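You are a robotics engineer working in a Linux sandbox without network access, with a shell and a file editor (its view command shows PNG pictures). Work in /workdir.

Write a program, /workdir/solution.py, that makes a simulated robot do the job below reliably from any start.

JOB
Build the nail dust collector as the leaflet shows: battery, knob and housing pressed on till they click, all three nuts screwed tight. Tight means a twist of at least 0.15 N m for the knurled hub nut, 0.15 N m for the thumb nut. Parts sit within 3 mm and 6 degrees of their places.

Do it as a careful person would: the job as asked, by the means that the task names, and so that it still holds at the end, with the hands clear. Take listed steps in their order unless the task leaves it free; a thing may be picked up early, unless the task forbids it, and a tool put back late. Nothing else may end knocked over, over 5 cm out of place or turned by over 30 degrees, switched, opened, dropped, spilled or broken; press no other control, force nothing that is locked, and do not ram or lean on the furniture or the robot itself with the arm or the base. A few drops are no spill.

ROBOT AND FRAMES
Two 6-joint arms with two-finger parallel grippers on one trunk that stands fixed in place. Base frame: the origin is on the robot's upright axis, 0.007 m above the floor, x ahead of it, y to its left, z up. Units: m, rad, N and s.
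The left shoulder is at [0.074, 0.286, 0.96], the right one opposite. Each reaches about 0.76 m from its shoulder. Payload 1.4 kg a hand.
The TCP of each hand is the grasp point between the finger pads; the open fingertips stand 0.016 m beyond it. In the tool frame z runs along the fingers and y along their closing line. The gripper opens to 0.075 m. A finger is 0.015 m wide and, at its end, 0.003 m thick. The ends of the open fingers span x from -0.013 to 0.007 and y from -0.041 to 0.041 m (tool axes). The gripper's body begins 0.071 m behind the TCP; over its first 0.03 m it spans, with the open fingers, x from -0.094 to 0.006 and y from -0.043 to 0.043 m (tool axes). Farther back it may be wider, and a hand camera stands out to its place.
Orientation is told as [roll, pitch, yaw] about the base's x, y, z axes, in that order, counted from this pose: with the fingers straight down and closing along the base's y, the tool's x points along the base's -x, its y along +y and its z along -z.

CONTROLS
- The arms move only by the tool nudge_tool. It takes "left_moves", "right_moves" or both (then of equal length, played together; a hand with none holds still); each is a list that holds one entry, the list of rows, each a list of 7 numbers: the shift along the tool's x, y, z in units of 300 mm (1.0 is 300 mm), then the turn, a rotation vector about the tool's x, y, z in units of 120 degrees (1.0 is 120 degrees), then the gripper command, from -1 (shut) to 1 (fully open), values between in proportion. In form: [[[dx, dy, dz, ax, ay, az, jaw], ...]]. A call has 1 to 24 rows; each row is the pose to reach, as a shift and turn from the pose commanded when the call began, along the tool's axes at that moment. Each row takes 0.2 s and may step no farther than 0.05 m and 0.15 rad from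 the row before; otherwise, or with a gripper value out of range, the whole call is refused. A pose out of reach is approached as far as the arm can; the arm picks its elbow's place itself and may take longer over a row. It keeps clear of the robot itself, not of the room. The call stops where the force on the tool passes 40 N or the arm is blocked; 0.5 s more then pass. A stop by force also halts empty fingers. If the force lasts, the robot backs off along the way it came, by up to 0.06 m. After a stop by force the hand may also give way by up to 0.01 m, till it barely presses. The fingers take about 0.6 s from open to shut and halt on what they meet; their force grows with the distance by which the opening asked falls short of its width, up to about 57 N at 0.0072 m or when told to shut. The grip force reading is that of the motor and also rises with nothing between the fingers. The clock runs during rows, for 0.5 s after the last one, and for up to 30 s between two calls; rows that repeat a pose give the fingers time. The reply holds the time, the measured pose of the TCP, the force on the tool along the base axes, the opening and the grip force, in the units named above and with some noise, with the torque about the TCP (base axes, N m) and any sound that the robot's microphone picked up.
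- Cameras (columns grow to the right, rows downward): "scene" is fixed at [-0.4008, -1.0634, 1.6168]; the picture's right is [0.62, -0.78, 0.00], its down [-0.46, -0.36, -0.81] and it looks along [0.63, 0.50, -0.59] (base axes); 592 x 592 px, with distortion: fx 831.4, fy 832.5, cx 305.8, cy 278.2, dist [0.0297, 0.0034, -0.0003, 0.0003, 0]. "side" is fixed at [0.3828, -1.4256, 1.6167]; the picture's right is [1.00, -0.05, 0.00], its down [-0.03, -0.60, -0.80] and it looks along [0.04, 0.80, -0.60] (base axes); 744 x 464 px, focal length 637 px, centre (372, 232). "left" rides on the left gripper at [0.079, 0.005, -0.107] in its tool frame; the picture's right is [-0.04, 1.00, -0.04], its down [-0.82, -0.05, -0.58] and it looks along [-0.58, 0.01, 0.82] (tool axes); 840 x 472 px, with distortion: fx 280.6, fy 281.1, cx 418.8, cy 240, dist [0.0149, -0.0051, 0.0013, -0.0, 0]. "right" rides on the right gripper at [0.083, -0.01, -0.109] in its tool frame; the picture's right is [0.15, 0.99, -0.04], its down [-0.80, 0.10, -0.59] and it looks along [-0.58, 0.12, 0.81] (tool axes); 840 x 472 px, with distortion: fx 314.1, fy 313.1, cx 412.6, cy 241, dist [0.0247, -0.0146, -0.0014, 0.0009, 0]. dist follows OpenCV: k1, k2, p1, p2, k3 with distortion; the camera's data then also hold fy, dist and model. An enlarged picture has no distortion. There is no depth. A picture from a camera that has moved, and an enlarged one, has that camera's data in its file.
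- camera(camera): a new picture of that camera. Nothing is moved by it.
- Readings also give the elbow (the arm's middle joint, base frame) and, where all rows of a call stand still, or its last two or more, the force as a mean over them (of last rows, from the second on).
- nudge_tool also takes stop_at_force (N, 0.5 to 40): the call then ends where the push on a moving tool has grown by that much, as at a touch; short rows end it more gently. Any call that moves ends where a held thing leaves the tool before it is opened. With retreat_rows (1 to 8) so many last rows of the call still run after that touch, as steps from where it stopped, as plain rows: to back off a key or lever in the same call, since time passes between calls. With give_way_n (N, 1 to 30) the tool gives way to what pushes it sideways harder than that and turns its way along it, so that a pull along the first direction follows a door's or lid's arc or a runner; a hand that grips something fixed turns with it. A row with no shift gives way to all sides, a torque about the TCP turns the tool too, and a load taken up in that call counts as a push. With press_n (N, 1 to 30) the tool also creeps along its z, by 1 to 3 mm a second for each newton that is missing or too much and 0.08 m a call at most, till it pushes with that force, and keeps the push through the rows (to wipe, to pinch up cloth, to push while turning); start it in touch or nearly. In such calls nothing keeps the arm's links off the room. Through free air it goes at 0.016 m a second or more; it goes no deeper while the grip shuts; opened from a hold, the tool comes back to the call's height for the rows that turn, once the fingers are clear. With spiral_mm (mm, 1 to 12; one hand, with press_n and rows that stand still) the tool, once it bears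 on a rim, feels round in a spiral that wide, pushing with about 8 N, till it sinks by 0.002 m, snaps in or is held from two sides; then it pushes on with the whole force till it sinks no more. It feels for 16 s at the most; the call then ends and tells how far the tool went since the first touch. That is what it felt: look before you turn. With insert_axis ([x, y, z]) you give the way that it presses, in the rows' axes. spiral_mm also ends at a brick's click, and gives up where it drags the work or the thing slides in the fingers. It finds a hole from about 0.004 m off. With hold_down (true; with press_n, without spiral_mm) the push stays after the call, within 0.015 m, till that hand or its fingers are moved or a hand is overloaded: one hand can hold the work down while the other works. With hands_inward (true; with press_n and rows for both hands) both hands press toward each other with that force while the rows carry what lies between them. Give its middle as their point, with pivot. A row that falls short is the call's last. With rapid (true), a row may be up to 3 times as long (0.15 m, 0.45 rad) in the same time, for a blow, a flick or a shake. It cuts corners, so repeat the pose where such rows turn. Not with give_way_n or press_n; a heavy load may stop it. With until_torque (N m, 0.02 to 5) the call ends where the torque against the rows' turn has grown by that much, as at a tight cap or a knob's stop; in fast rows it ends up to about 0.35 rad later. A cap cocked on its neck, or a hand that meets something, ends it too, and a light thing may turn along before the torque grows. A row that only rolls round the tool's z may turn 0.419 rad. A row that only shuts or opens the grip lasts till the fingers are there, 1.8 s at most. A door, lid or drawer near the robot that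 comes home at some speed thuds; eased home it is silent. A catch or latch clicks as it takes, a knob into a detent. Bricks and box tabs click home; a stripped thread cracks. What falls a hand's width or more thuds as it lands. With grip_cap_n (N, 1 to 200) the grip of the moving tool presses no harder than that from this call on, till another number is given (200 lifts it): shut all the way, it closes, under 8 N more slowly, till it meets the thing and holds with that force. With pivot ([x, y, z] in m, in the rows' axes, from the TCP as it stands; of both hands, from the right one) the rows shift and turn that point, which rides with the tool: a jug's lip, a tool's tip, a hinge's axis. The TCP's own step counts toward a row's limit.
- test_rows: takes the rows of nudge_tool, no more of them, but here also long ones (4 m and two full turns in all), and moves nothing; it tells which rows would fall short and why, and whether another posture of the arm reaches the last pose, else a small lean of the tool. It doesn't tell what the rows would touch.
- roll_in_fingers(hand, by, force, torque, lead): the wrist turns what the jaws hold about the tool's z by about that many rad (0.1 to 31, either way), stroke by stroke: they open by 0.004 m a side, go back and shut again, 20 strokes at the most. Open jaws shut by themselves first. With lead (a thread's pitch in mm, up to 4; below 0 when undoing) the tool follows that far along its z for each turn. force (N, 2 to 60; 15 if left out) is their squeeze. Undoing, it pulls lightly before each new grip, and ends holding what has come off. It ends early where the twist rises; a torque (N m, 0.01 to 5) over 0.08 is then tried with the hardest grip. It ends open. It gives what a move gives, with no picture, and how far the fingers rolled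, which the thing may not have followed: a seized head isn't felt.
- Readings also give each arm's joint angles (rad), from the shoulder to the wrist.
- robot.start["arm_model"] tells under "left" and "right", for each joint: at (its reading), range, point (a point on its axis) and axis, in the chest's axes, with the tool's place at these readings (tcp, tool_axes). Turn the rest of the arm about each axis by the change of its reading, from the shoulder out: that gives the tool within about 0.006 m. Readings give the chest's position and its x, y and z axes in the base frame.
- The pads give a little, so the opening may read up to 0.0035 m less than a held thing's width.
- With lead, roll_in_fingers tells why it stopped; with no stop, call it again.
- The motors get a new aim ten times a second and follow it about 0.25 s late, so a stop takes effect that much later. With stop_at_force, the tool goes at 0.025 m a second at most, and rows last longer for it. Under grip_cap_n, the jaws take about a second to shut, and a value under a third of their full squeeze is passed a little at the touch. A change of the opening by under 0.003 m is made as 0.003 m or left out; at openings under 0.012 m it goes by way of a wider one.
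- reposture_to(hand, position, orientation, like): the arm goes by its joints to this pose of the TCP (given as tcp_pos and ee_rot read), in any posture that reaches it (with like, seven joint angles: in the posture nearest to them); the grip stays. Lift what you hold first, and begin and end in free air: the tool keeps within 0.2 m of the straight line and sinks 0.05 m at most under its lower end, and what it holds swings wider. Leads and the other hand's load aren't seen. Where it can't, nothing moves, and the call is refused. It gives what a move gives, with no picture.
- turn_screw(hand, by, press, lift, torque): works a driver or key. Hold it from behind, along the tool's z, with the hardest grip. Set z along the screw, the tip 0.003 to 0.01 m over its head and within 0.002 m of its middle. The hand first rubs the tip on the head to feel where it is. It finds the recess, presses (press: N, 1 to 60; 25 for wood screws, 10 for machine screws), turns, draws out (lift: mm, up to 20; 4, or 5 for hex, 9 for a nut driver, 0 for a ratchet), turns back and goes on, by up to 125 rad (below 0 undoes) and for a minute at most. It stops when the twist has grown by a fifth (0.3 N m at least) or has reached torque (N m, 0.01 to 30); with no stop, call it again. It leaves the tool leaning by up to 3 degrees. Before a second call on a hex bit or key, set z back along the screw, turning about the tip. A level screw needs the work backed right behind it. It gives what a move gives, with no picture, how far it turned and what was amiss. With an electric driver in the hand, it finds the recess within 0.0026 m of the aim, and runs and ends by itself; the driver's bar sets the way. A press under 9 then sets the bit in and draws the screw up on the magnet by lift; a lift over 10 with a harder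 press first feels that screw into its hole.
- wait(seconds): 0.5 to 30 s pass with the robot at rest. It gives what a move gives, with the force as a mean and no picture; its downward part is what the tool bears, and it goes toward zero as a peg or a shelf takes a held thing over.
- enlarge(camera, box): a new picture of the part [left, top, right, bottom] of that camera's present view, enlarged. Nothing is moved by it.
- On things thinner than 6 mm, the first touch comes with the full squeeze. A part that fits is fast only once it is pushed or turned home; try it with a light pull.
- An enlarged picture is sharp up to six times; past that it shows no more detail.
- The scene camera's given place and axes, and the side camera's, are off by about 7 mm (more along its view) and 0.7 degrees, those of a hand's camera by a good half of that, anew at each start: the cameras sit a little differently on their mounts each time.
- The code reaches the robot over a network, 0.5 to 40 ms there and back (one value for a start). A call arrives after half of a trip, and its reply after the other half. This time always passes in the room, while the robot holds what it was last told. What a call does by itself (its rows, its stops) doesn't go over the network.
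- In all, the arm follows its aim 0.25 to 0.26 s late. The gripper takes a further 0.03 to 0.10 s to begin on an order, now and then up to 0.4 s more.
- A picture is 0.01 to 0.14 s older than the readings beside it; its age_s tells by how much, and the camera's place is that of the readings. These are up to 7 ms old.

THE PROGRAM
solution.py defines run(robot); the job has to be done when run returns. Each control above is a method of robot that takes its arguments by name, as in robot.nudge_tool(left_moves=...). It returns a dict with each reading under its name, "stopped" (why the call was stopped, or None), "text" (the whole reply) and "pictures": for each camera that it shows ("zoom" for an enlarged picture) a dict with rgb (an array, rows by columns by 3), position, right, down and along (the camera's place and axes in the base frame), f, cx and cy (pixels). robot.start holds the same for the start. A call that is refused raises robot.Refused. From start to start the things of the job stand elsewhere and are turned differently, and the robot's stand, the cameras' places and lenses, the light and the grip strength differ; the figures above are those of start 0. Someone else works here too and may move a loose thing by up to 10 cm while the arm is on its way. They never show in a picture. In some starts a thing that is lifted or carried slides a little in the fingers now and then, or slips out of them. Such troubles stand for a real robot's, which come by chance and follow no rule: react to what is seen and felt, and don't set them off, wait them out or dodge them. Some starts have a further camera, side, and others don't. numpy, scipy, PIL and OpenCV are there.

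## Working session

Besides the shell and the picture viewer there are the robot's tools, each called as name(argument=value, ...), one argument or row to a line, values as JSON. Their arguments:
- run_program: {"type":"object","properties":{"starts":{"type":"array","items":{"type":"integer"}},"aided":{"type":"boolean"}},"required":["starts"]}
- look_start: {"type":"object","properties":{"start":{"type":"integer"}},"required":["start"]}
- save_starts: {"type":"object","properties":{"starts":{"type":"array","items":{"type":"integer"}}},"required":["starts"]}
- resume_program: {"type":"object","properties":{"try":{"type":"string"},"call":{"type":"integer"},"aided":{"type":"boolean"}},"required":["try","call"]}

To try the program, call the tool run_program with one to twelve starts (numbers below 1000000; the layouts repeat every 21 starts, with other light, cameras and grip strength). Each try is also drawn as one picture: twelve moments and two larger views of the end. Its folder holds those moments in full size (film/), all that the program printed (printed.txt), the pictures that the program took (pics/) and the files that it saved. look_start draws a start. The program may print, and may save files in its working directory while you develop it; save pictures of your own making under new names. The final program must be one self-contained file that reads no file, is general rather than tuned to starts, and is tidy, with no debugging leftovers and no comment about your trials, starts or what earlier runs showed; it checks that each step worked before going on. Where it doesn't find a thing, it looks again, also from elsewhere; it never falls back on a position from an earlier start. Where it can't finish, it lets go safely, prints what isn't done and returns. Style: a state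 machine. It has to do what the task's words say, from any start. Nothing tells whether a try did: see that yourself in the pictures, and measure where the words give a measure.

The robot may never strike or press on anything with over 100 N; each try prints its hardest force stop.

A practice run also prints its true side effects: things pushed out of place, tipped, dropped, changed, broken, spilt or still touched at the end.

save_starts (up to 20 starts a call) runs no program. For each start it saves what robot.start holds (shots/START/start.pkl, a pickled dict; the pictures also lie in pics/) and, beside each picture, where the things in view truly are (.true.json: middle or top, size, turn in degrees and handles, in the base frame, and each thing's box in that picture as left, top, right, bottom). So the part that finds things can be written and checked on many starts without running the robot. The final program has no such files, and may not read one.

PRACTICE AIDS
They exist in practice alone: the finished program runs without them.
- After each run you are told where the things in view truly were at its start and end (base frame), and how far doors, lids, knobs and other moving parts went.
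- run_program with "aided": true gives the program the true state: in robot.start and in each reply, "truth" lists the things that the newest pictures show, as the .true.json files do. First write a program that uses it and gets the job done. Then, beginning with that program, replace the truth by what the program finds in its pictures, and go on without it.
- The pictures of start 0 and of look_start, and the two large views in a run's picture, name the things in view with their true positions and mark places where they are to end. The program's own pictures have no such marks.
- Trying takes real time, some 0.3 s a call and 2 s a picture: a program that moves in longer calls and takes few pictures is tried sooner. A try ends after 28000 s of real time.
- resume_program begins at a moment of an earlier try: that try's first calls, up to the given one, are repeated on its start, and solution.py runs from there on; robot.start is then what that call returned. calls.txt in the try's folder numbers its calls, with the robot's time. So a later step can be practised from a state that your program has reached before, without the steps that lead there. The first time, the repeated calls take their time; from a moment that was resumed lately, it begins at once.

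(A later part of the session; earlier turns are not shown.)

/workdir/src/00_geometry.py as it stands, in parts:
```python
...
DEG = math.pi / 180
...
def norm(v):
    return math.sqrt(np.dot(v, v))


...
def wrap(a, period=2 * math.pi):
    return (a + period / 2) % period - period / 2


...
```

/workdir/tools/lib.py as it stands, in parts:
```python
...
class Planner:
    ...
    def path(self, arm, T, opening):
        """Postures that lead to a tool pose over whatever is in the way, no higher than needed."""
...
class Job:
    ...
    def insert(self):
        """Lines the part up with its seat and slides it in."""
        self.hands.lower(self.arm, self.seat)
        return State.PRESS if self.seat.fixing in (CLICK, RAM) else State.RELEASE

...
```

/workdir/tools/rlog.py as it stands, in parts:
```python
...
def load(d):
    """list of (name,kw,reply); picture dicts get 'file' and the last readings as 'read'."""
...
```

run_program(
  starts=[300,301,302,303,304,305,306,307,308,309,310,311],
)

```text
start 300: the program ran to its end; ended at 1318 s after 1057 calls; force stops 0; side effects: none; picture: runs/028_start300/film.png
truly, at the start (base frame, m): collector chassis middle [0.532, -0.125, 0.77], turned -98.0 degrees; fan damper middle [0.38, 0.163, 0.755], turned 85.0 degrees; fan damper middle [0.384, -0.053, 0.755], turned -6.0 degrees; fan damper middle [0.374, 0.051, 0.755], turned -103.0 degrees; fan damper middle [0.521, 0.157, 0.762], turned 175.0 degrees; fan motor middle [0.525, 0.05, 0.779], turned -22.0 degrees; impeller middle [0.639, 0.056, 0.766], turned -129.0 degrees; pleated filter middle [0.59, -0.342, 0.769], turned 145.0 degrees; top grille middle [0.534, -0.486, 0.766], turned 111.0 degrees; battery pack middle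 [0.373, -0.342, 0.773], turned 171.0 degrees; speed knob middle [0.401, -0.121, 0.757], turned -21.0 degrees; knurled hub nut middle [0.405, -0.585, 0.755], turned 179.0 degrees; fan housing middle [0.684, 0.187, 0.799], turned -161.0 degrees; thumb nut middle [0.455, -0.37, 0.763], turned -72.0 degrees; thumb nut middle [0.428, -0.204, 0.756], turned -178.0 degrees; filter board middle [0.512, -0.393, 0.753], turned -94.0 degrees
truly, at the end (base frame, m): collector chassis middle [0.53, -0.121, 0.77], turned -101.0 degrees; fan damper middle [0.565, -0.139, 0.766], turned 11.0 degrees; fan damper middle [0.505, -0.052, 0.766], turned 12.0 degrees; fan damper middle [0.491, -0.125, 0.766], turned -139.0 degrees; fan damper middle [0.578, -0.066, 0.766], turned 97.0 degrees; fan motor middle [0.535, -0.096, 0.793], turned -10.0 degrees; impeller middle [0.535, -0.096, 0.796], turned -177.0 degrees; pleated filter middle [0.535, -0.096, 0.832], turned -100.0 degrees; top grille middle [0.536, -0.096, 0.838], turned 80.0 degrees; battery pack middle [0.542, -0.188, 0.787], turned 79.0 degrees; speed knob middle [0.485, -0.177, 0.789], turned -28.0 degrees; knurled hub nut middle [0.535, -0.096, 0.81], turned -169.0 degrees; fan housing middle [0.535, -0.096, 0.803], turned 80.0 degrees; thumb nut middle [0.6, -0.107, 0.84], turned -80.0 degrees; thumb nut middle [0.47, -0.084, 0.84], turned 117.0 degrees; filter board middle [0.512, -0.393, 0.753], turned -94.0 degrees
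APPROACH: the damper is not where it was expected
The dust collector is built.

start 301: the program ran to its end; ended at 1444 s after 1079 calls; force stops 0; side effects: none; picture: runs/028_start301/film.png
truly, at the start (base frame, m): collector chassis middle [0.562, -0.171, 0.757], turned -90.0 degrees; fan damper middle [0.355, -0.058, 0.742], turned -118.0 degrees; fan damper middle [0.357, 0.195, 0.742], turned 32.0 degrees; fan damper middle [0.379, 0.244, 0.75], turned -15.0 degrees; fan damper middle [0.351, -0.154, 0.742], turned -34.0 degrees; fan motor middle [0.457, 0.031, 0.767], turned 51.0 degrees; impeller middle [0.592, 0.026, 0.753], turned -120.0 degrees; pleated filter middle [0.601, -0.382, 0.757], turned 78.0 degrees; top grille middle [0.561, -0.567, 0.753], turned 80.0 degrees; battery pack middle [0.411, -0.061, 0.757], turned -112.0 degrees; speed knob middle [0.393, -0.245, 0.744], turned 106.0 degrees; knurled hub nut middle [0.449, -0.168, 0.742], turned 60.0 degrees; fan housing middle [0.555, 0.186, 0.787], turned -29.0 degrees; thumb nut middle [0.408, -0.453, 0.751], turned 34.0 degrees; thumb nut middle [0.526, -0.352, 0.751], turned 8.0 degrees; fan board middle [0.518, 0.117, 0.741], turned -91.0 degrees
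truly, at the end (base frame, m): collector chassis middle [0.492, -0.179, 0.757], turned -90.0 degrees; fan damper middle [0.529, -0.116, 0.753], turned -128.0 degrees; fan damper middle [0.454, -0.19, 0.753], turned 7.0 degrees; fan damper middle [0.529, -0.191, 0.753], turned -80.0 degrees; fan damper middle [0.455, -0.116, 0.753], turned -6.0 degrees; fan motor middle [0.492, -0.154, 0.78], turned 1.0 degrees; impeller middle [0.492, -0.154, 0.783], turned -166.0 degrees; pleated filter middle [0.492, -0.154, 0.819], turned 90.0 degrees; top grille middle [0.491, -0.153, 0.825], turned 90.0 degrees; battery pack middle [0.516, -0.242, 0.774], turned 90.0 degrees; speed knob middle [0.458, -0.242, 0.776], turned 108.0 degrees; knurled hub nut middle [0.492, -0.154, 0.797], turned -28.0 degrees; fan housing middle [0.492, -0.153, 0.79], turned -90.0 degrees; thumb nut middle [0.558, -0.154, 0.826], turned 13.0 degrees; thumb nut middle [0.426, -0.153, 0.826], turned -31.0 degrees; filter board middle [0.517, -0.468, 0.741], turned -96.0 degrees
The dust collector is built.

start 302: the program ran to its end; ended at 1416 s after 1019 calls; force stops 0; side effects: none; picture: runs/028_start302/film.png
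truly, at the start (base frame, m): collector chassis middle [0.458, -0.297, 0.767], turned -100.0 degrees; fan damper middle [0.322, 0.093, 0.75], turned 139.0 degrees; fan damper middle [0.61, -0.04, 0.758], turned 45.0 degrees; fan damper middle [0.353, 0.03, 0.758], turned 175.0 degrees; fan damper middle [0.392, 0.068, 0.758], turned 107.0 degrees; fan motor middle [0.442, 0.207, 0.774], turned -111.0 degrees; impeller middle [0.5, -0.092, 0.762], turned -126.0 degrees; pleated filter middle [0.475, -0.52, 0.766], turned -17.0 degrees; top grille middle [0.455, -0.674, 0.762], turned 168.0 degrees; battery pack middle [0.274, -0.438, 0.77], turned 77.0 degrees; speed knob middle [0.344, -0.271, 0.753], turned 100.0 degrees; knurled hub nut middle [0.225, -0.571, 0.759], turned -25.0 degrees; fan housing middle [0.558, 0.064, 0.799], turned 77.0 degrees; thumb nut middle [0.339, -0.333, 0.751], turned -51.0 degrees; thumb nut middle [0.214, -0.644, 0.759], turned 88.0 degrees; fan board middle [0.488, 0.003, 0.749], turned -103.0 degrees
truly, at the end (base frame, m): collector chassis middle [0.458, -0.297, 0.767], turned -100.0 degrees; fan damper middle [0.496, -0.316, 0.762], turned 89.0 degrees; fan damper middle [0.43, -0.221, 0.762], turned 11.0 degrees; fan damper middle [0.51, -0.236, 0.762], turned 160.0 degrees; fan damper middle [0.416, -0.302, 0.762], turned 28.0 degrees; fan motor middle [0.463, -0.269, 0.792], turned 171.0 degrees; impeller middle [0.463, -0.269, 0.795], turned -130.0 degrees; pleated filter middle [0.463, -0.269, 0.834], turned -100.0 degrees; top grille middle [0.463, -0.268, 0.841], turned -100.0 degrees; battery pack middle [0.472, -0.369, 0.785], turned 80.0 degrees; speed knob middle [0.41, -0.358, 0.787], turned 93.0 degrees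; knurled hub nut middle [0.463, -0.269, 0.811], turned 174.0 degrees; fan housing middle [0.463, -0.269, 0.803], turned 80.0 degrees; thumb nut middle [0.392, -0.256, 0.843], turned -76.0 degrees; thumb nut middle [0.534, -0.281, 0.843], turned 80.0 degrees; filter board middle [0.366, -0.564, 0.749], turned -108.0 degrees
The dust collector is built.

start 303: the program ran to its end; ended at 1514 s after 1135 calls; force stops 0; side effects: none; picture: runs/028_start303/film.png
truly, at the start (base frame, m): collector chassis middle [0.535, -0.074, 0.76], turned -88.0 degrees; fan damper middle [0.479, 0.384, 0.744], turned 44.0 degrees; fan damper middle [0.56, 0.352, 0.744], turned -161.0 degrees; fan damper middle [0.382, 0.165, 0.744], turned 59.0 degrees; fan damper middle [0.653, -0.023, 0.744], turned -109.0 degrees; fan motor middle [0.486, 0.13, 0.769], turned -22.0 degrees; impeller middle [0.642, 0.08, 0.756], turned -135.0 degrees; pleated filter middle [0.553, -0.337, 0.76], turned 95.0 degrees; top grille middle [0.525, -0.482, 0.756], turned -112.0 degrees; battery pack middle [0.432, -0.236, 0.755], turned -10.0 degrees; speed knob middle [0.438, 0.018, 0.747], turned 24.0 degrees; knurled hub nut middle [0.371, -0.264, 0.745], turned 51.0 degrees; fan housing middle [0.617, 0.244, 0.789], turned -165.0 degrees; thumb nut middle [0.437, -0.172, 0.745], turned 39.0 degrees; thumb nut middle [0.378, -0.344, 0.754], turned -86.0 degrees; fan board middle [0.556, 0.187, 0.743], turned -93.0 degrees
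truly, at the end (base frame, m): collector chassis middle [0.562, -0.138, 0.76], turned -89.0 degrees; fan damper middle [0.599, -0.148, 0.756], turned -91.0 degrees; fan damper middle [0.524, -0.15, 0.756], turned 55.0 degrees; fan damper middle [0.598, -0.074, 0.756], turned 32.0 degrees; fan damper middle [0.523, -0.075, 0.756], turned -84.0 degrees; fan motor middle [0.561, -0.112, 0.783], turned -88.0 degrees; impeller middle [0.561, -0.112, 0.786], turned -161.0 degrees; pleated filter middle [0.561, -0.113, 0.821], turned 91.0 degrees; top grille middle [0.561, -0.112, 0.828], turned -89.0 degrees; battery pack middle [0.587, -0.201, 0.777], turned -89.0 degrees; speed knob middle [0.529, -0.202, 0.779], turned 52.0 degrees; knurled hub nut middle [0.561, -0.112, 0.8], turned 129.0 degrees; fan housing middle [0.561, -0.112, 0.793], turned 91.0 degrees; thumb nut middle [0.495, -0.113, 0.829], turned 146.0 degrees; thumb nut middle [0.627, -0.11, 0.829], turned 84.0 degrees; filter board middle [0.489, -0.406, 0.743], turned -87.0 degrees
INSERT: the chassis is not where it was expected
The dust collector is built.

start 304: the program ran to its end; ended at 1614 s after 1184 calls; force stops 0; side effects: none; picture: runs/028_start304/film.png
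truly, at the start (base frame, m): collector chassis middle [0.561, -0.099, 0.769], turned -79.0 degrees; fan damper middle [0.35, 0.127, 0.761], turned 117.0 degrees; fan damper middle [0.317, 0.209, 0.761], turned 166.0 degrees; fan damper middle [0.393, 0.234, 0.761], turned -152.0 degrees; fan damper middle [0.453, 0.054, 0.761], turned -109.0 degrees; fan motor middle [0.431, -0.123, 0.77], turned 92.0 degrees; impeller middle [0.497, 0.108, 0.764], turned -131.0 degrees; pleated filter middle [0.572, -0.3, 0.768], turned 41.0 degrees; top grille middle [0.681, -0.494, 0.763], turned -7.0 degrees; battery pack middle [0.429, -0.287, 0.772], turned 20.0 degrees; speed knob middle [0.734, -0.324, 0.756], turned 129.0 degrees; knurled hub nut middle [0.451, -0.603, 0.754], turned -62.0 degrees; fan housing middle [0.506, 0.247, 0.798], turned 88.0 degrees; thumb nut middle [0.544, -0.516, 0.759], turned -85.0 degrees; thumb nut middle [0.491, -0.462, 0.762], turned -76.0 degrees; fan board middle [0.464, 0.163, 0.752], turned -75.0 degrees
truly, at the end (base frame, m): collector chassis middle [0.459, -0.125, 0.769], turned -80.0 degrees; fan damper middle [0.485, -0.054, 0.765], turned 93.0 degrees; fan damper middle [0.423, -0.143, 0.765], turned 165.0 degrees; fan damper middle [0.498, -0.13, 0.765], turned 118.0 degrees; fan damper middle [0.41, -0.068, 0.765], turned -153.0 degrees; fan motor middle [0.454, -0.099, 0.792], turned 101.0 degrees; impeller middle [0.454, -0.099, 0.795], turned -114.0 degrees; pleated filter middle [0.454, -0.098, 0.832], turned 100.0 degrees; top grille middle [0.454, -0.1, 0.838], turned -80.0 degrees; battery pack middle [0.494, -0.184, 0.786], turned 100.0 degrees; speed knob middle [0.436, -0.194, 0.788], turned 167.0 degrees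; knurled hub nut middle [0.454, -0.099, 0.81], turned -163.0 degrees; fan housing middle [0.454, -0.099, 0.802], turned 100.0 degrees; thumb nut middle [0.388, -0.11, 0.84], turned -112.0 degrees; thumb nut middle [0.52, -0.087, 0.84], turned -163.0 degrees; fan board middle [0.464, 0.163, 0.752], turned -75.0 degrees
CARRY: the left arm was stopped: stopped in row 8 (left hand): the held thing left the tool; the commanded pose is now the measured one
The dust collector is built.

start 305: the program ran to its end; ended at 1385 s after 1042 calls; force stops 0; side effects: none; picture: runs/028_start305/film.png
truly, at the start (base frame, m): collector chassis middle [0.573, -0.085, 0.758], turned -83.0 degrees; fan damper middle [0.326, 0.274, 0.75], turned -91.0 degrees; fan damper middle [0.348, 0.212, 0.75], turned 20.0 degrees; fan damper middle [0.369, 0.07, 0.75], turned -178.0 degrees; fan damper middle [0.392, 0.309, 0.75], turned -44.0 degrees; fan motor middle [0.453, 0.075, 0.768], turned 72.0 degrees; impeller middle [0.572, 0.09, 0.753], turned -117.0 degrees; pleated filter middle [0.646, -0.285, 0.757], turned 112.0 degrees; top grille middle [0.717, -0.463, 0.753], turned -113.0 degrees; battery pack middle [0.434, -0.274, 0.761], turned -158.0 degrees; speed knob middle [0.543, -0.225, 0.752], turned 124.0 degrees; knurled hub nut middle [0.466, -0.472, 0.75], turned -4.0 degrees; fan housing middle [0.551, 0.25, 0.789], turned 30.0 degrees; thumb nut middle [0.615, -0.565, 0.743], turned -5.0 degrees; thumb nut middle [0.481, -0.328, 0.751], turned 49.0 degrees; fan board middle [0.485, 0.177, 0.74], turned -80.0 degrees
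truly, at the end (base frame, m): collector chassis middle [0.468, -0.094, 0.758], turned -84.0 degrees; fan damper middle [0.43, -0.11, 0.754], turned -106.0 degrees; fan damper middle [0.501, -0.023, 0.754], turned -25.0 degrees; fan damper middle [0.422, -0.031, 0.754], turned -167.0 degrees; fan damper middle [0.509, -0.102, 0.754], turned -59.0 degrees; fan motor middle [0.465, -0.066, 0.782], turned 6.0 degrees; impeller middle [0.465, -0.066, 0.786], turned -130.0 degrees; pleated filter middle [0.466, -0.067, 0.824], turned 97.0 degrees; top grille middle [0.464, -0.066, 0.831], turned -83.0 degrees; battery pack middle [0.5, -0.158, 0.776], turned -85.0 degrees; speed knob middle [0.439, -0.164, 0.778], turned 136.0 degrees; knurled hub nut middle [0.465, -0.066, 0.801], turned -82.0 degrees; fan housing middle [0.465, -0.066, 0.793], turned -83.0 degrees; thumb nut middle [0.396, -0.075, 0.832], turned -84.0 degrees; thumb nut middle [0.535, -0.057, 0.832], turned -64.0 degrees; fan board middle [0.485, 0.177, 0.74], turned -80.0 degrees
The dust collector is built.

start 306: the program ran to its end; ended at 1273 s after 934 calls; force stops 0; side effects: none; picture: runs/028_start306/film.png
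truly, at the start (base frame, m): collector chassis middle [0.506, -0.332, 0.764], turned -105.0 degrees; fan damper middle [0.578, 0.182, 0.748], turned 89.0 degrees; fan damper middle [0.38, -0.126, 0.756], turned 159.0 degrees; fan damper middle [0.505, 0.16, 0.748], turned 68.0 degrees; fan damper middle [0.635, -0.277, 0.748], turned 76.0 degrees; fan motor middle [0.48, -0.114, 0.774], turned -68.0 degrees; impeller middle [0.347, -0.322, 0.751], turned 152.0 degrees; pleated filter middle [0.485, -0.526, 0.763], turned -118.0 degrees; top grille middle [0.476, -0.698, 0.759], turned -53.0 degrees; battery pack middle [0.338, -0.439, 0.767], turned 86.0 degrees; speed knob middle [0.281, -0.753, 0.75], turned 86.0 degrees; knurled hub nut middle [0.302, -0.471, 0.756], turned -58.0 degrees; fan housing middle [0.561, 0.004, 0.795], turned -126.0 degrees; thumb nut middle [0.266, -0.406, 0.749], turned 59.0 degrees; thumb nut middle [0.225, -0.736, 0.749], turned -97.0 degrees; fan board middle [0.522, -0.048, 0.746], turned -103.0 degrees
truly, at the end (base frame, m): collector chassis middle [0.507, -0.332, 0.764], turned -106.0 degrees; fan damper middle [0.542, -0.354, 0.759], turned 37.0 degrees; fan damper middle [0.564, -0.278, 0.759], turned 145.0 degrees; fan damper middle [0.487, -0.256, 0.759], turned 67.0 degrees; fan motor middle [0.515, -0.306, 0.788], turned -15.0 degrees; impeller middle [0.515, -0.306, 0.791], turned 150.0 degrees; pleated filter middle [0.516, -0.305, 0.829], turned -105.0 degrees; top grille middle [0.516, -0.306, 0.836], turned 74.0 degrees; battery pack middle [0.514, -0.404, 0.782], turned -106.0 degrees; speed knob middle [0.455, -0.387, 0.784], turned 115.0 degrees; knurled hub nut middle [0.515, -0.306, 0.806], turned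 64.0 degrees; fan housing middle [0.515, -0.305, 0.799], turned -105.0 degrees; thumb nut middle [0.447, -0.287, 0.838], turned -136.0 degrees; thumb nut middle [0.583, -0.324, 0.838], turned 167.0 degrees; filter board middle [0.397, -0.586, 0.746], turned -108.0 degrees
The dust collector is built.

start 307: the program ran to its end; ended at 1355 s after 979 calls; force stops 0; side effects: none; picture: runs/028_start307/film.png
truly, at the start (base frame, m): collector chassis middle [0.508, -0.253, 0.755], turned -107.0 degrees; fan damper middle [0.368, 0.06, 0.738], turned 116.0 degrees; fan damper middle [0.342, -0.009, 0.738], turned -50.0 degrees; fan damper middle [0.35, -0.184, 0.738], turned 46.0 degrees; fan damper middle [0.35, -0.224, 0.738], turned 171.0 degrees; fan motor middle [0.491, -0.029, 0.765], turned -114.0 degrees; impeller middle [0.605, -0.054, 0.75], turned 140.0 degrees; pleated filter middle [0.465, -0.452, 0.754], turned 92.0 degrees; top grille middle [0.517, -0.614, 0.75], turned 58.0 degrees; battery pack middle [0.37, -0.449, 0.758], turned -41.0 degrees; speed knob middle [0.293, -0.494, 0.749], turned -56.0 degrees; knurled hub nut middle [0.259, -0.508, 0.739], turned -141.0 degrees; fan housing middle [0.6, 0.081, 0.787], turned 77.0 degrees; thumb nut middle [0.381, -0.251, 0.739], turned 160.0 degrees; thumb nut middle [0.313, -0.578, 0.748], turned 22.0 degrees; filter board middle [0.425, -0.535, 0.737], turned -89.0 degrees
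truly, at the end (base frame, m): collector chassis middle [0.508, -0.252, 0.755], turned -107.0 degrees; fan damper middle [0.544, -0.276, 0.75], turned 95.0 degrees; fan damper middle [0.465, -0.252, 0.75], turned -80.0 degrees; fan damper middle [0.489, -0.173, 0.75], turned 57.0 degrees; fan damper middle [0.568, -0.197, 0.75], turned 170.0 degrees; fan motor middle [0.517, -0.225, 0.78], turned -106.0 degrees; impeller middle [0.517, -0.225, 0.784], turned 117.0 degrees; pleated filter middle [0.517, -0.225, 0.823], turned 73.0 degrees; top grille middle [0.517, -0.224, 0.83], turned 73.0 degrees; battery pack middle [0.514, -0.327, 0.774], turned -107.0 degrees; speed knob middle [0.453, -0.308, 0.776], turned -27.0 degrees; knurled hub nut middle [0.517, -0.225, 0.799], turned 173.0 degrees; fan housing middle [0.517, -0.225, 0.791], turned 73.0 degrees; thumb nut middle [0.447, -0.204, 0.832], turned 59.0 degrees; thumb nut middle [0.586, -0.246, 0.832], turned -41.0 degrees; filter board middle [0.425, -0.535, 0.737], turned -89.0 degrees
The dust collector is built.

start 308: the program ran to its end; ended at 1690 s after 1251 calls; force stops 0; side effects: none; picture: runs/028_start308/film.png
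truly, at the start (base frame, m): collector chassis middle [0.577, -0.194, 0.769], turned -98.0 degrees; fan damper middle [0.539, 0.193, 0.76], turned -123.0 degrees; fan damper middle [0.479, 0.087, 0.76], turned -177.0 degrees; fan damper middle [0.409, 0.131, 0.753], turned 85.0 degrees; fan damper middle [0.433, 0.107, 0.76], turned -92.0 degrees; fan motor middle [0.454, -0.084, 0.776], turned -17.0 degrees; impeller middle [0.655, -0.006, 0.763], turned -130.0 degrees; pleated filter middle [0.616, -0.442, 0.767], turned -18.0 degrees; top grille middle [0.582, -0.598, 0.763], turned 54.0 degrees; battery pack middle [0.42, -0.322, 0.772], turned -143.0 degrees; speed knob middle [0.431, -0.2, 0.755], turned -107.0 degrees; knurled hub nut middle [0.457, -0.496, 0.76], turned 73.0 degrees; fan housing middle [0.678, 0.133, 0.8], turned -90.0 degrees; thumb nut middle [0.326, -0.537, 0.753], turned -4.0 degrees; thumb nut middle [0.362, -0.635, 0.753], turned 34.0 degrees; fan board middle [0.561, 0.081, 0.75], turned -96.0 degrees
truly, at the end (base frame, m): collector chassis middle [0.579, -0.193, 0.769], turned -99.0 degrees; fan damper middle [0.617, -0.212, 0.764], turned 133.0 degrees; fan damper middle [0.549, -0.119, 0.764], turned 156.0 degrees; fan damper middle [0.536, -0.199, 0.764], turned 28.0 degrees; fan damper middle [0.63, -0.132, 0.764], turned -90.0 degrees; fan motor middle [0.583, -0.165, 0.794], turned -9.0 degrees; impeller middle [0.583, -0.166, 0.797], turned -130.0 degrees; pleated filter middle [0.582, -0.165, 0.836], turned 81.0 degrees; top grille middle [0.584, -0.166, 0.843], turned -99.0 degrees; battery pack middle [0.594, -0.266, 0.787], turned -99.0 degrees; speed knob middle [0.531, -0.256, 0.789], turned -94.0 degrees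; knurled hub nut middle [0.583, -0.165, 0.813], turned -47.0 degrees; fan housing middle [0.583, -0.165, 0.805], turned -99.0 degrees; thumb nut middle [0.512, -0.154, 0.845], turned -85.0 degrees; thumb nut middle [0.654, -0.177, 0.845], turned -48.0 degrees; filter board middle [0.507, -0.466, 0.75], turned -96.0 degrees
GRASP: the battery has slid between the fingers
SET_DOWN: the damper is not where it was expected
The dust collector is built.

start 309: the program ran to its end; ended at 1364 s after 1063 calls; force stops 0; side effects: none; picture: runs/028_start309/film.png
truly, at the start (base frame, m): collector chassis middle [0.5, 0.011, 0.755], turned -85.0 degrees; fan damper middle [0.268, 0.322, 0.74], turned -145.0 degrees; fan damper middle [0.293, 0.259, 0.74], turned 142.0 degrees; fan damper middle [0.37, 0.279, 0.747], turned 82.0 degrees; fan damper middle [0.335, -0.076, 0.74], turned 82.0 degrees; fan motor middle [0.333, 0.158, 0.765], turned 108.0 degrees; impeller middle [0.519, 0.174, 0.751], turned -44.0 degrees; pleated filter middle [0.521, -0.176, 0.754], turned 35.0 degrees; top grille middle [0.583, -0.322, 0.751], turned -163.0 degrees; battery pack middle [0.379, -0.02, 0.751], turned -165.0 degrees; speed knob middle [0.338, -0.251, 0.742], turned -120.0 degrees; knurled hub nut middle [0.362, -0.45, 0.74], turned 9.0 degrees; fan housing middle [0.509, 0.329, 0.785], turned -77.0 degrees; thumb nut middle [0.379, -0.321, 0.748], turned -85.0 degrees; thumb nut middle [0.332, -0.204, 0.74], turned 41.0 degrees; fan board middle [0.45, 0.275, 0.738], turned -90.0 degrees
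truly, at the end (base frame, m): collector chassis middle [0.503, 0.014, 0.755], turned -86.0 degrees; fan damper middle [0.542, 0.004, 0.751], turned -102.0 degrees; fan damper middle [0.465, 0.0, 0.751], turned 74.0 degrees; fan damper middle [0.537, 0.082, 0.751], turned 71.0 degrees; fan damper middle [0.46, 0.076, 0.751], turned 87.0 degrees; fan motor middle [0.501, 0.041, 0.779], turned 94.0 degrees; impeller middle [0.501, 0.04, 0.783], turned -57.0 degrees; pleated filter middle [0.501, 0.04, 0.82], turned 94.0 degrees; top grille middle [0.501, 0.041, 0.826], turned -86.0 degrees; battery pack middle [0.532, -0.05, 0.774], turned 94.0 degrees; speed knob middle [0.472, -0.054, 0.775], turned -87.0 degrees; knurled hub nut middle [0.501, 0.041, 0.797], turned 6.0 degrees; fan housing middle [0.501, 0.041, 0.79], turned -86.0 degrees; thumb nut middle [0.432, 0.035, 0.828], turned -82.0 degrees; thumb nut middle [0.569, 0.046, 0.828], turned -29.0 degrees; fan board middle [0.45, 0.275, 0.738], turned -90.0 degrees
GRASP: the hand did not get to the damper
GRASP: the hand did not get to the damper
INSERT: the chassis is not where it was expected
INSERT: the chassis is not where it was expected
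The dust collector is built.

start 310: the program ran to its end; ended at 1412 s after 1014 calls; force stops 0; side effects: none; picture: runs/028_start310/film.png
truly, at the start (base frame, m): collector chassis middle [0.495, -0.274, 0.76], turned -93.0 degrees; fan damper middle [0.585, -0.06, 0.751], turned 137.0 degrees; fan damper middle [0.436, 0.129, 0.751], turned -133.0 degrees; fan damper middle [0.551, 0.2, 0.743], turned -61.0 degrees; fan damper middle [0.623, -0.252, 0.743], turned -112.0 degrees; fan motor middle [0.348, -0.293, 0.761], turned -6.0 degrees; impeller middle [0.369, -0.147, 0.747], turned -97.0 degrees; pleated filter middle [0.486, -0.479, 0.759], turned 96.0 degrees; top grille middle [0.491, -0.643, 0.755], turned -12.0 degrees; battery pack middle [0.396, -0.458, 0.763], turned 155.0 degrees; speed knob middle [0.596, -0.529, 0.746], turned -9.0 degrees; knurled hub nut middle [0.27, -0.67, 0.744], turned 34.0 degrees; fan housing middle [0.627, 0.037, 0.79], turned -128.0 degrees; thumb nut middle [0.273, -0.516, 0.744], turned 28.0 degrees; thumb nut middle [0.38, -0.585, 0.752], turned 145.0 degrees; fan board middle [0.542, -0.003, 0.742], turned -98.0 degrees
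truly, at the end (base frame, m): collector chassis middle [0.496, -0.274, 0.76], turned -94.0 degrees; fan damper middle [0.539, -0.209, 0.755], turned 101.0 degrees; fan damper middle [0.455, -0.283, 0.755], turned -160.0 degrees; fan damper middle [0.535, -0.288, 0.755], turned -133.0 degrees; fan damper middle [0.46, -0.204, 0.755], turned -102.0 degrees; fan motor middle [0.497, -0.246, 0.784], turned -3.0 degrees; impeller middle [0.498, -0.246, 0.787], turned -108.0 degrees; pleated filter middle [0.498, -0.246, 0.825], turned 87.0 degrees; top grille middle [0.498, -0.246, 0.832], turned 86.0 degrees; battery pack middle [0.517, -0.342, 0.779], turned -94.0 degrees; speed knob middle [0.456, -0.338, 0.78], turned 7.0 degrees; knurled hub nut middle [0.497, -0.246, 0.802], turned -103.0 degrees; fan housing middle [0.497, -0.246, 0.794], turned -93.0 degrees; thumb nut middle [0.427, -0.242, 0.833], turned 78.0 degrees; thumb nut middle [0.567, -0.25, 0.833], turned -139.0 degrees; filter board middle [0.428, -0.559, 0.742], turned -90.0 degrees
SET_DOWN: the battery has turned between the fingers
The dust collector is built.

start 311: the program ran to its end; ended at 1449 s after 1117 calls; force stops 0; side effects: none; picture: runs/028_start311/film.png
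truly, at the start (base frame, m): collector chassis middle [0.528, -0.163, 0.766], turned -99.0 degrees; fan damper middle [0.54, 0.29, 0.751], turned 127.0 degrees; fan damper middle [0.386, -0.092, 0.751], turned -157.0 degrees; fan damper middle [0.496, 0.32, 0.751], turned -36.0 degrees; fan damper middle [0.385, 0.301, 0.751], turned -152.0 degrees; fan motor middle [0.42, 0.17, 0.775], turned -121.0 degrees; impeller middle [0.626, 0.011, 0.762], turned 117.0 degrees; pleated filter middle [0.566, -0.361, 0.765], turned -77.0 degrees; top grille middle [0.622, -0.549, 0.762], turned 5.0 degrees; battery pack middle [0.416, -0.429, 0.769], turned 95.0 degrees; speed knob middle [0.367, -0.186, 0.753], turned -93.0 degrees; knurled hub nut middle [0.409, -0.135, 0.751], turned 151.0 degrees; fan housing middle [0.63, 0.157, 0.796], turned 102.0 degrees; thumb nut middle [0.353, -0.64, 0.752], turned -115.0 degrees; thumb nut middle [0.564, -0.654, 0.752], turned -88.0 degrees; fan board middle [0.532, 0.106, 0.749], turned -95.0 degrees
truly, at the end (base frame, m): collector chassis middle [0.527, -0.161, 0.766], turned -98.0 degrees; fan damper middle [0.573, -0.102, 0.762], turned 89.0 degrees; fan damper middle [0.498, -0.092, 0.762], turned -146.0 degrees; fan damper middle [0.563, -0.178, 0.762], turned 180.0 degrees; fan damper middle [0.487, -0.167, 0.762], turned 149.0 degrees; fan motor middle [0.53, -0.135, 0.79], turned 173.0 degrees; impeller middle [0.53, -0.135, 0.793], turned 110.0 degrees; pleated filter middle [0.53, -0.135, 0.829], turned -97.0 degrees; top grille middle [0.53, -0.135, 0.836], turned 82.0 degrees; battery pack middle [0.542, -0.228, 0.783], turned 82.0 degrees; speed knob middle [0.484, -0.22, 0.786], turned -86.0 degrees;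 knurled hub nut middle [0.53, -0.135, 0.807], turned -160.0 degrees; fan housing middle [0.53, -0.135, 0.8], turned 83.0 degrees; thumb nut middle [0.464, -0.126, 0.837], turned 2.0 degrees; thumb nut middle [0.597, -0.144, 0.837], turned -24.0 degrees; filter board middle [0.499, -0.443, 0.749], turned -86.0 degrees
APPROACH: the damper is not where it was expected
INSERT: the chassis is not where it was expected
The dust collector is built.
```

```bash
cd /workdir && python - <<'E'
import sys,glob,collections,re; sys.path.insert(0,'/workdir/tools')
import rlog,numpy as np
C=collections.Counter()
for d in sorted(glob.glob('/workdir/runs/028*')):
    L=rlog.load(d); st=[]; F=0; h=[]
    for i,(n,kw,r) in enumerate(L):
        if 'time' not in r: continue
        F=max(F,*(np.linalg.norm(r[s+'_contact_force']) for s in('left','right')))
        if r.get('heard'): C[re.sub(r'[\d.]+','#',str(r['heard']))]+=1; h.append(i)
        if 'until_torque' in kw and r['stopped']:
            s='left' if 'left_moves' in kw else 'right'; st.append('%.2f'%abs(r[s+'_ft_torque'][2])); last=r['stopped']
    print(d[-3:],'maxF %.0f'%F,'heard',h,'twist',' '.join(st))
print(C); print(last)
E
./sm 028 4 | cut -c1-250 | grep -v "^028"; ls runs/028_start300 runs/028_start300/film
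```

```text
300 maxF 18 heard [72, 133, 689] twist 0.04 0.04 0.03 0.03 0.07 0.12
301 maxF 17 heard [152, 191, 688] twist 0.07 0.11 0.10 0.11 0.11 0.10
302 maxF 17 heard [75, 159, 639] twist 0.02 0.26 0.22 0.04 0.01 0.16
303 maxF 17 heard [89, 159, 673] twist 0.14 0.15 0.02 0.10 0.16 0.06
304 maxF 17 heard [172, 232, 657, 778] twist 0.02 0.12 0.13 0.16 0.21 0.16
305 maxF 17 heard [122, 186, 645] twist 0.05 0.21 0.02 0.37 0.09 0.12
306 maxF 16 heard [71, 131, 573] twist 0.14 0.18 0.05 0.13 0.22 0.10
307 maxF 14 heard [66, 128, 577] twist 0.11 0.18 0.10 0.08 0.09 0.05
308 maxF 15 heard [86, 206, 785] twist 0.15 0.00 0.18 0.20 0.07 0.15
309 maxF 14 heard [77, 147, 638] twist 0.14 0.10 0.10 0.22 0.12 0.20
310 maxF 17 heard [70, 140, 617] twist 0.05 0.22 0.08 0.08 0.11 0.05
311 maxF 16 heard [72, 139, 730] twist 0.01 0.22 0.12 0.23 0.15 0.06
Counter({'snap': 36, 'thud': 1})
stopped in row 6 (right hand): the torque grew by the amount asked; the commanded pose is now the measured one
   [179 p88 182s] approach the damper is not where it was expected
   [52 p38 50s] insert the chassis is not where it was expected
   [657 p233 824s] carry the left arm was stopped: stopped in row 8 (left hand): the held thing left the tool; the commanded pose is now the meas
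   [102 p63 94s] grasp the battery has slid between the fingers
   [305 p129 352s] set_down the damper is not where it was expected
   [225 p109 226s] grasp the hand did not get to the damper
   [238 p113 246s] grasp the hand did not get to the damper
   [696 p264 820s] insert the chassis is not where it was expected
   [707 p271 830s] insert the chassis is not where it was expected
   [93 p56 96s] set_down the battery has turned between the fingers
   [311 p140 319s] approach the damper is not where it was expected
   [696 p266 814s] insert the chassis is not where it was expected
runs/028_start300:
calls.txt
film
film.png
fits.pkl
log.pkl
my.txt
pics
printed.txt
solution.py

runs/028_start300/film:
00_0s.png
01_46s.png
02_81s.png
03_131s.png
04_210s.png
05_330s.png
06_455s.png
07_627s.png
08_775s.png
09_957s.png
10_1122s.png
11_1318s.png
```

View /workdir/runs/028_start303/film.png

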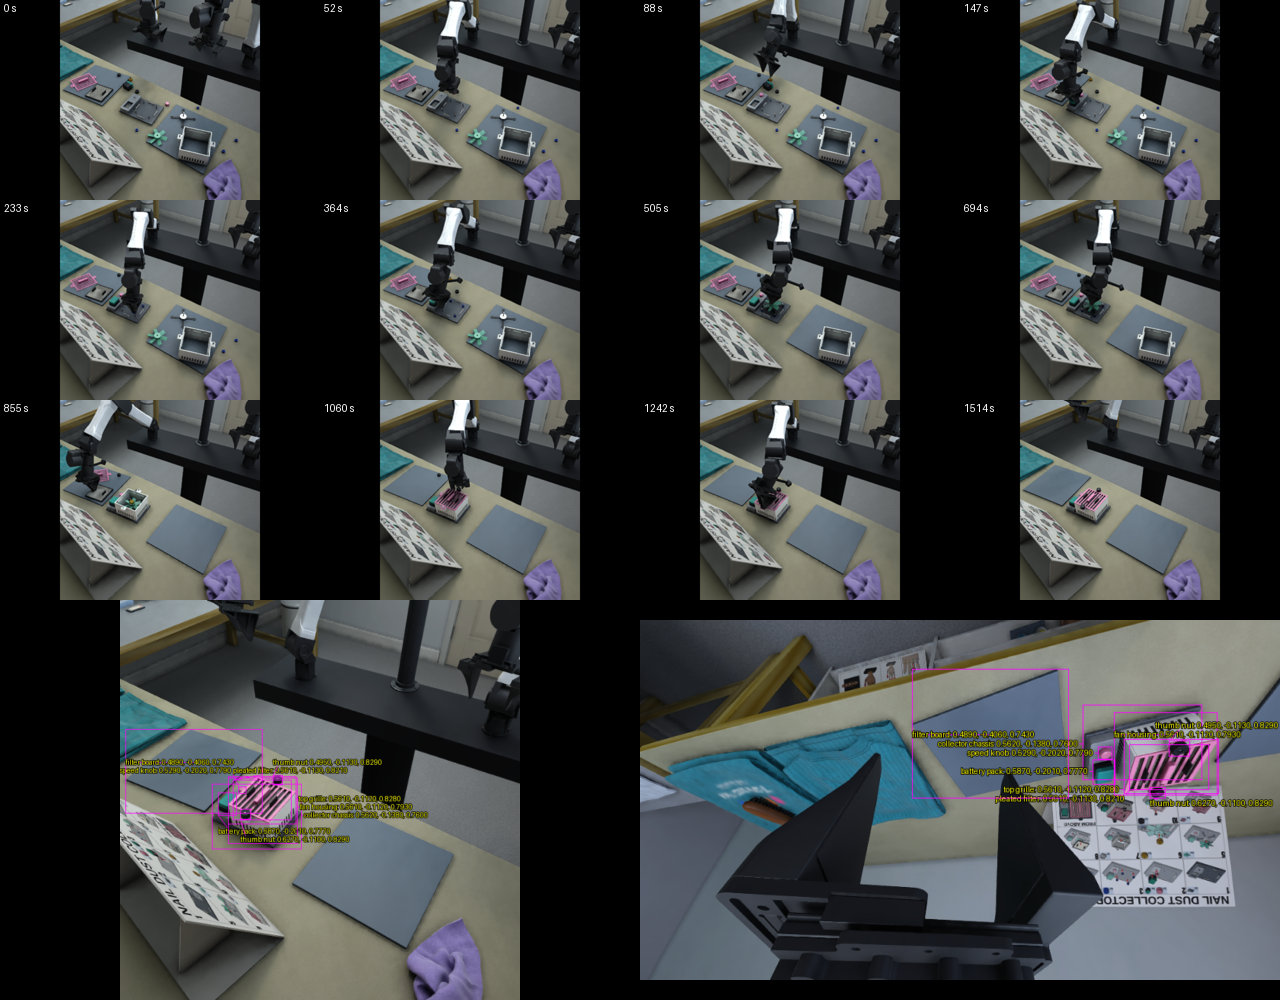

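```bash
cd /workdir && cat > /tmp/tw.py <<'E'
import sys,glob; sys.path.insert(0,'/workdir/tools')
import rlog; from lib import *
for d in sorted(glob.glob('/workdir/runs/'+sys.argv[1]+'*')):
    L=rlog.load(d); out=[]; free=[]
    def tr(i,step,p):
        while 0<i<len(L):
            t=L[i][2].get('truth')
            if t and L[i][0]=='enlarge':
                n=[x for x in t if 'nut' in x['name'] and norm((np.array(x['centre'])-p)[:2])<.035]; c=[x for x in t if 'chassis' in x['name']]
                if n and c: return n[0]['yaw'],c[0]['yaw']
            i+=step
        return np.nan,np.nan
    for i,(n,kw,r) in enumerate(L):
        if 'until_torque' in kw:
            s='left' if 'left_moves' in kw else 'right'
            if not r['stopped']: free.append(r[s+'_ft_torque'][2]); continue
            j=i-1
            while 'until_torque' in L[j][1]: j-=1
            p=np.array(r[s+'_tcp_pos']); a,b=tr(i,-1,p),tr(i,1,p)
            out.append('h%4.0f n%4.0f c%3.0f M%5.2f'%(wrap(r[s+'_ee_rot'][2]-L[j][2][s+'_ee_rot'][2]+2)/DEG-2/DEG,wrap((b[0]-a[0])*DEG+2)/DEG-2/DEG,b[1]-a[1],r[s+'_ft_torque'][2]))
    print(d[-3:],'|'.join(out),'free %.2f+-%.2f'%(np.mean(free),np.std(free)) if free else '')
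E
python /tmp/tw.py 026
```

```text
231 h -67 n -69 c  0 M-0.06|h -24 n  -3 c  0 M-0.23|h -82 n -84 c  1 M-0.14|h  -2 n  -8 c  0 M-0.06|h-118 n-124 c  1 M-0.06|h -12 n nan cnan M-0.05 free 0.05+-0.03
234 h -87 n -87 c  0 M-0.08|h  -3 n  -7 c  0 M-0.10|h -92 n -93 c  0 M-0.07|h  -4 n  -2 c  0 M-0.14|h-104 n-109 c  0 M-0.07|h -13 n nan cnan M-0.21 free 0.04+-0.03
236 h -15 n  -6 c  0 M-0.19|h -18 n   0 c  0 M 0.00|h -88 n -72 c  0 M-0.18|h -30 n -29 c  0 M-0.16|h -76 n -77 c  0 M-0.11|h  -3 n nan cnan M-0.02 free 0.04+-0.04
237 h -77 n -78 c  0 M-0.07|h -15 n  -1 c  0 M 0.02|h -37 n -36 c  0 M-0.15|h  -2 n  -3 c  0 M-0.33|h -43 n -43 c -2 M-0.03|h  -3 n nan cnan M-0.19 free 0.04+-0.02
238 h-106 n-103 c  0 M-0.11|h  -5 n -10 c  0 M-0.02|h -97 n -97 c -1 M-0.10|h  -5 n  -3 c  0 M-0.09|h -89 n -80 c  0 M-0.15|h -30 n nan cnan M-0.05 free 0.05+-0.02
241 h-182 n-183 c  0 M-0.06|h  -5 n  -3 c  0 M-0.08|h-136 n-140 c  0 M-0.06|h  -4 n  -3 c  0 M-0.31|h-186 n-175 c  0 M-0.13|h  -8 n nan cnan M-0.21 free 0.04+-0.02
243 h -27 n -28 c  0 M-0.06|h  -3 n  -2 c  0 M-0.15|h -66 n -68 c  0 M-0.21|h  -2 n   5 c  0 M-0.23|h-132 n-127 c  0 M-0.12|h -16 n nan cnan M-0.07 free 0.03+-0.03
246 h-136 n-141 c  0 M-0.01|h  -5 n  -4 c  0 M-0.23|h -34 n -37 c  0 M-0.08|h  -3 n   5 c  0 M-0.22|h -51 n -53 c  0 M-0.13|h  -6 n nan cnan M-0.22 free 0.05+-0.03
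247 h -15 n -14 c  0 M-0.09|h  -3 n  -7 c  0 M 0.04|h -29 n -31 c  0 M-0.17|h  -2 n  -3 c  0 M-0.10|h-129 n-128 c  0 M-0.14|h  -5 n nan cnan M-0.21 free 0.04+-0.03
252  
273 h -81 n -83 c  0 M-0.06|h  -2 n  -9 c  0 M-0.01|h -91 n -93 c  0 M-0.10|h  -3 n  -2 c  0 M-0.21|h-132 n-135 c -1 M-0.04|h -29 n nan cnan M-0.06 free 0.04+-0.03
294 h -93 n -94 c  0 M-0.08|h  -5 n  -3 c  0 M-0.15|h -85 n -87 c  0 M-0.01|h  -8 n -13 c  0 M-0.16|h-127 n-134 c  0 M 0.04|h  -3 n nan cnan M 0.03 free 0.04+-0.02
```

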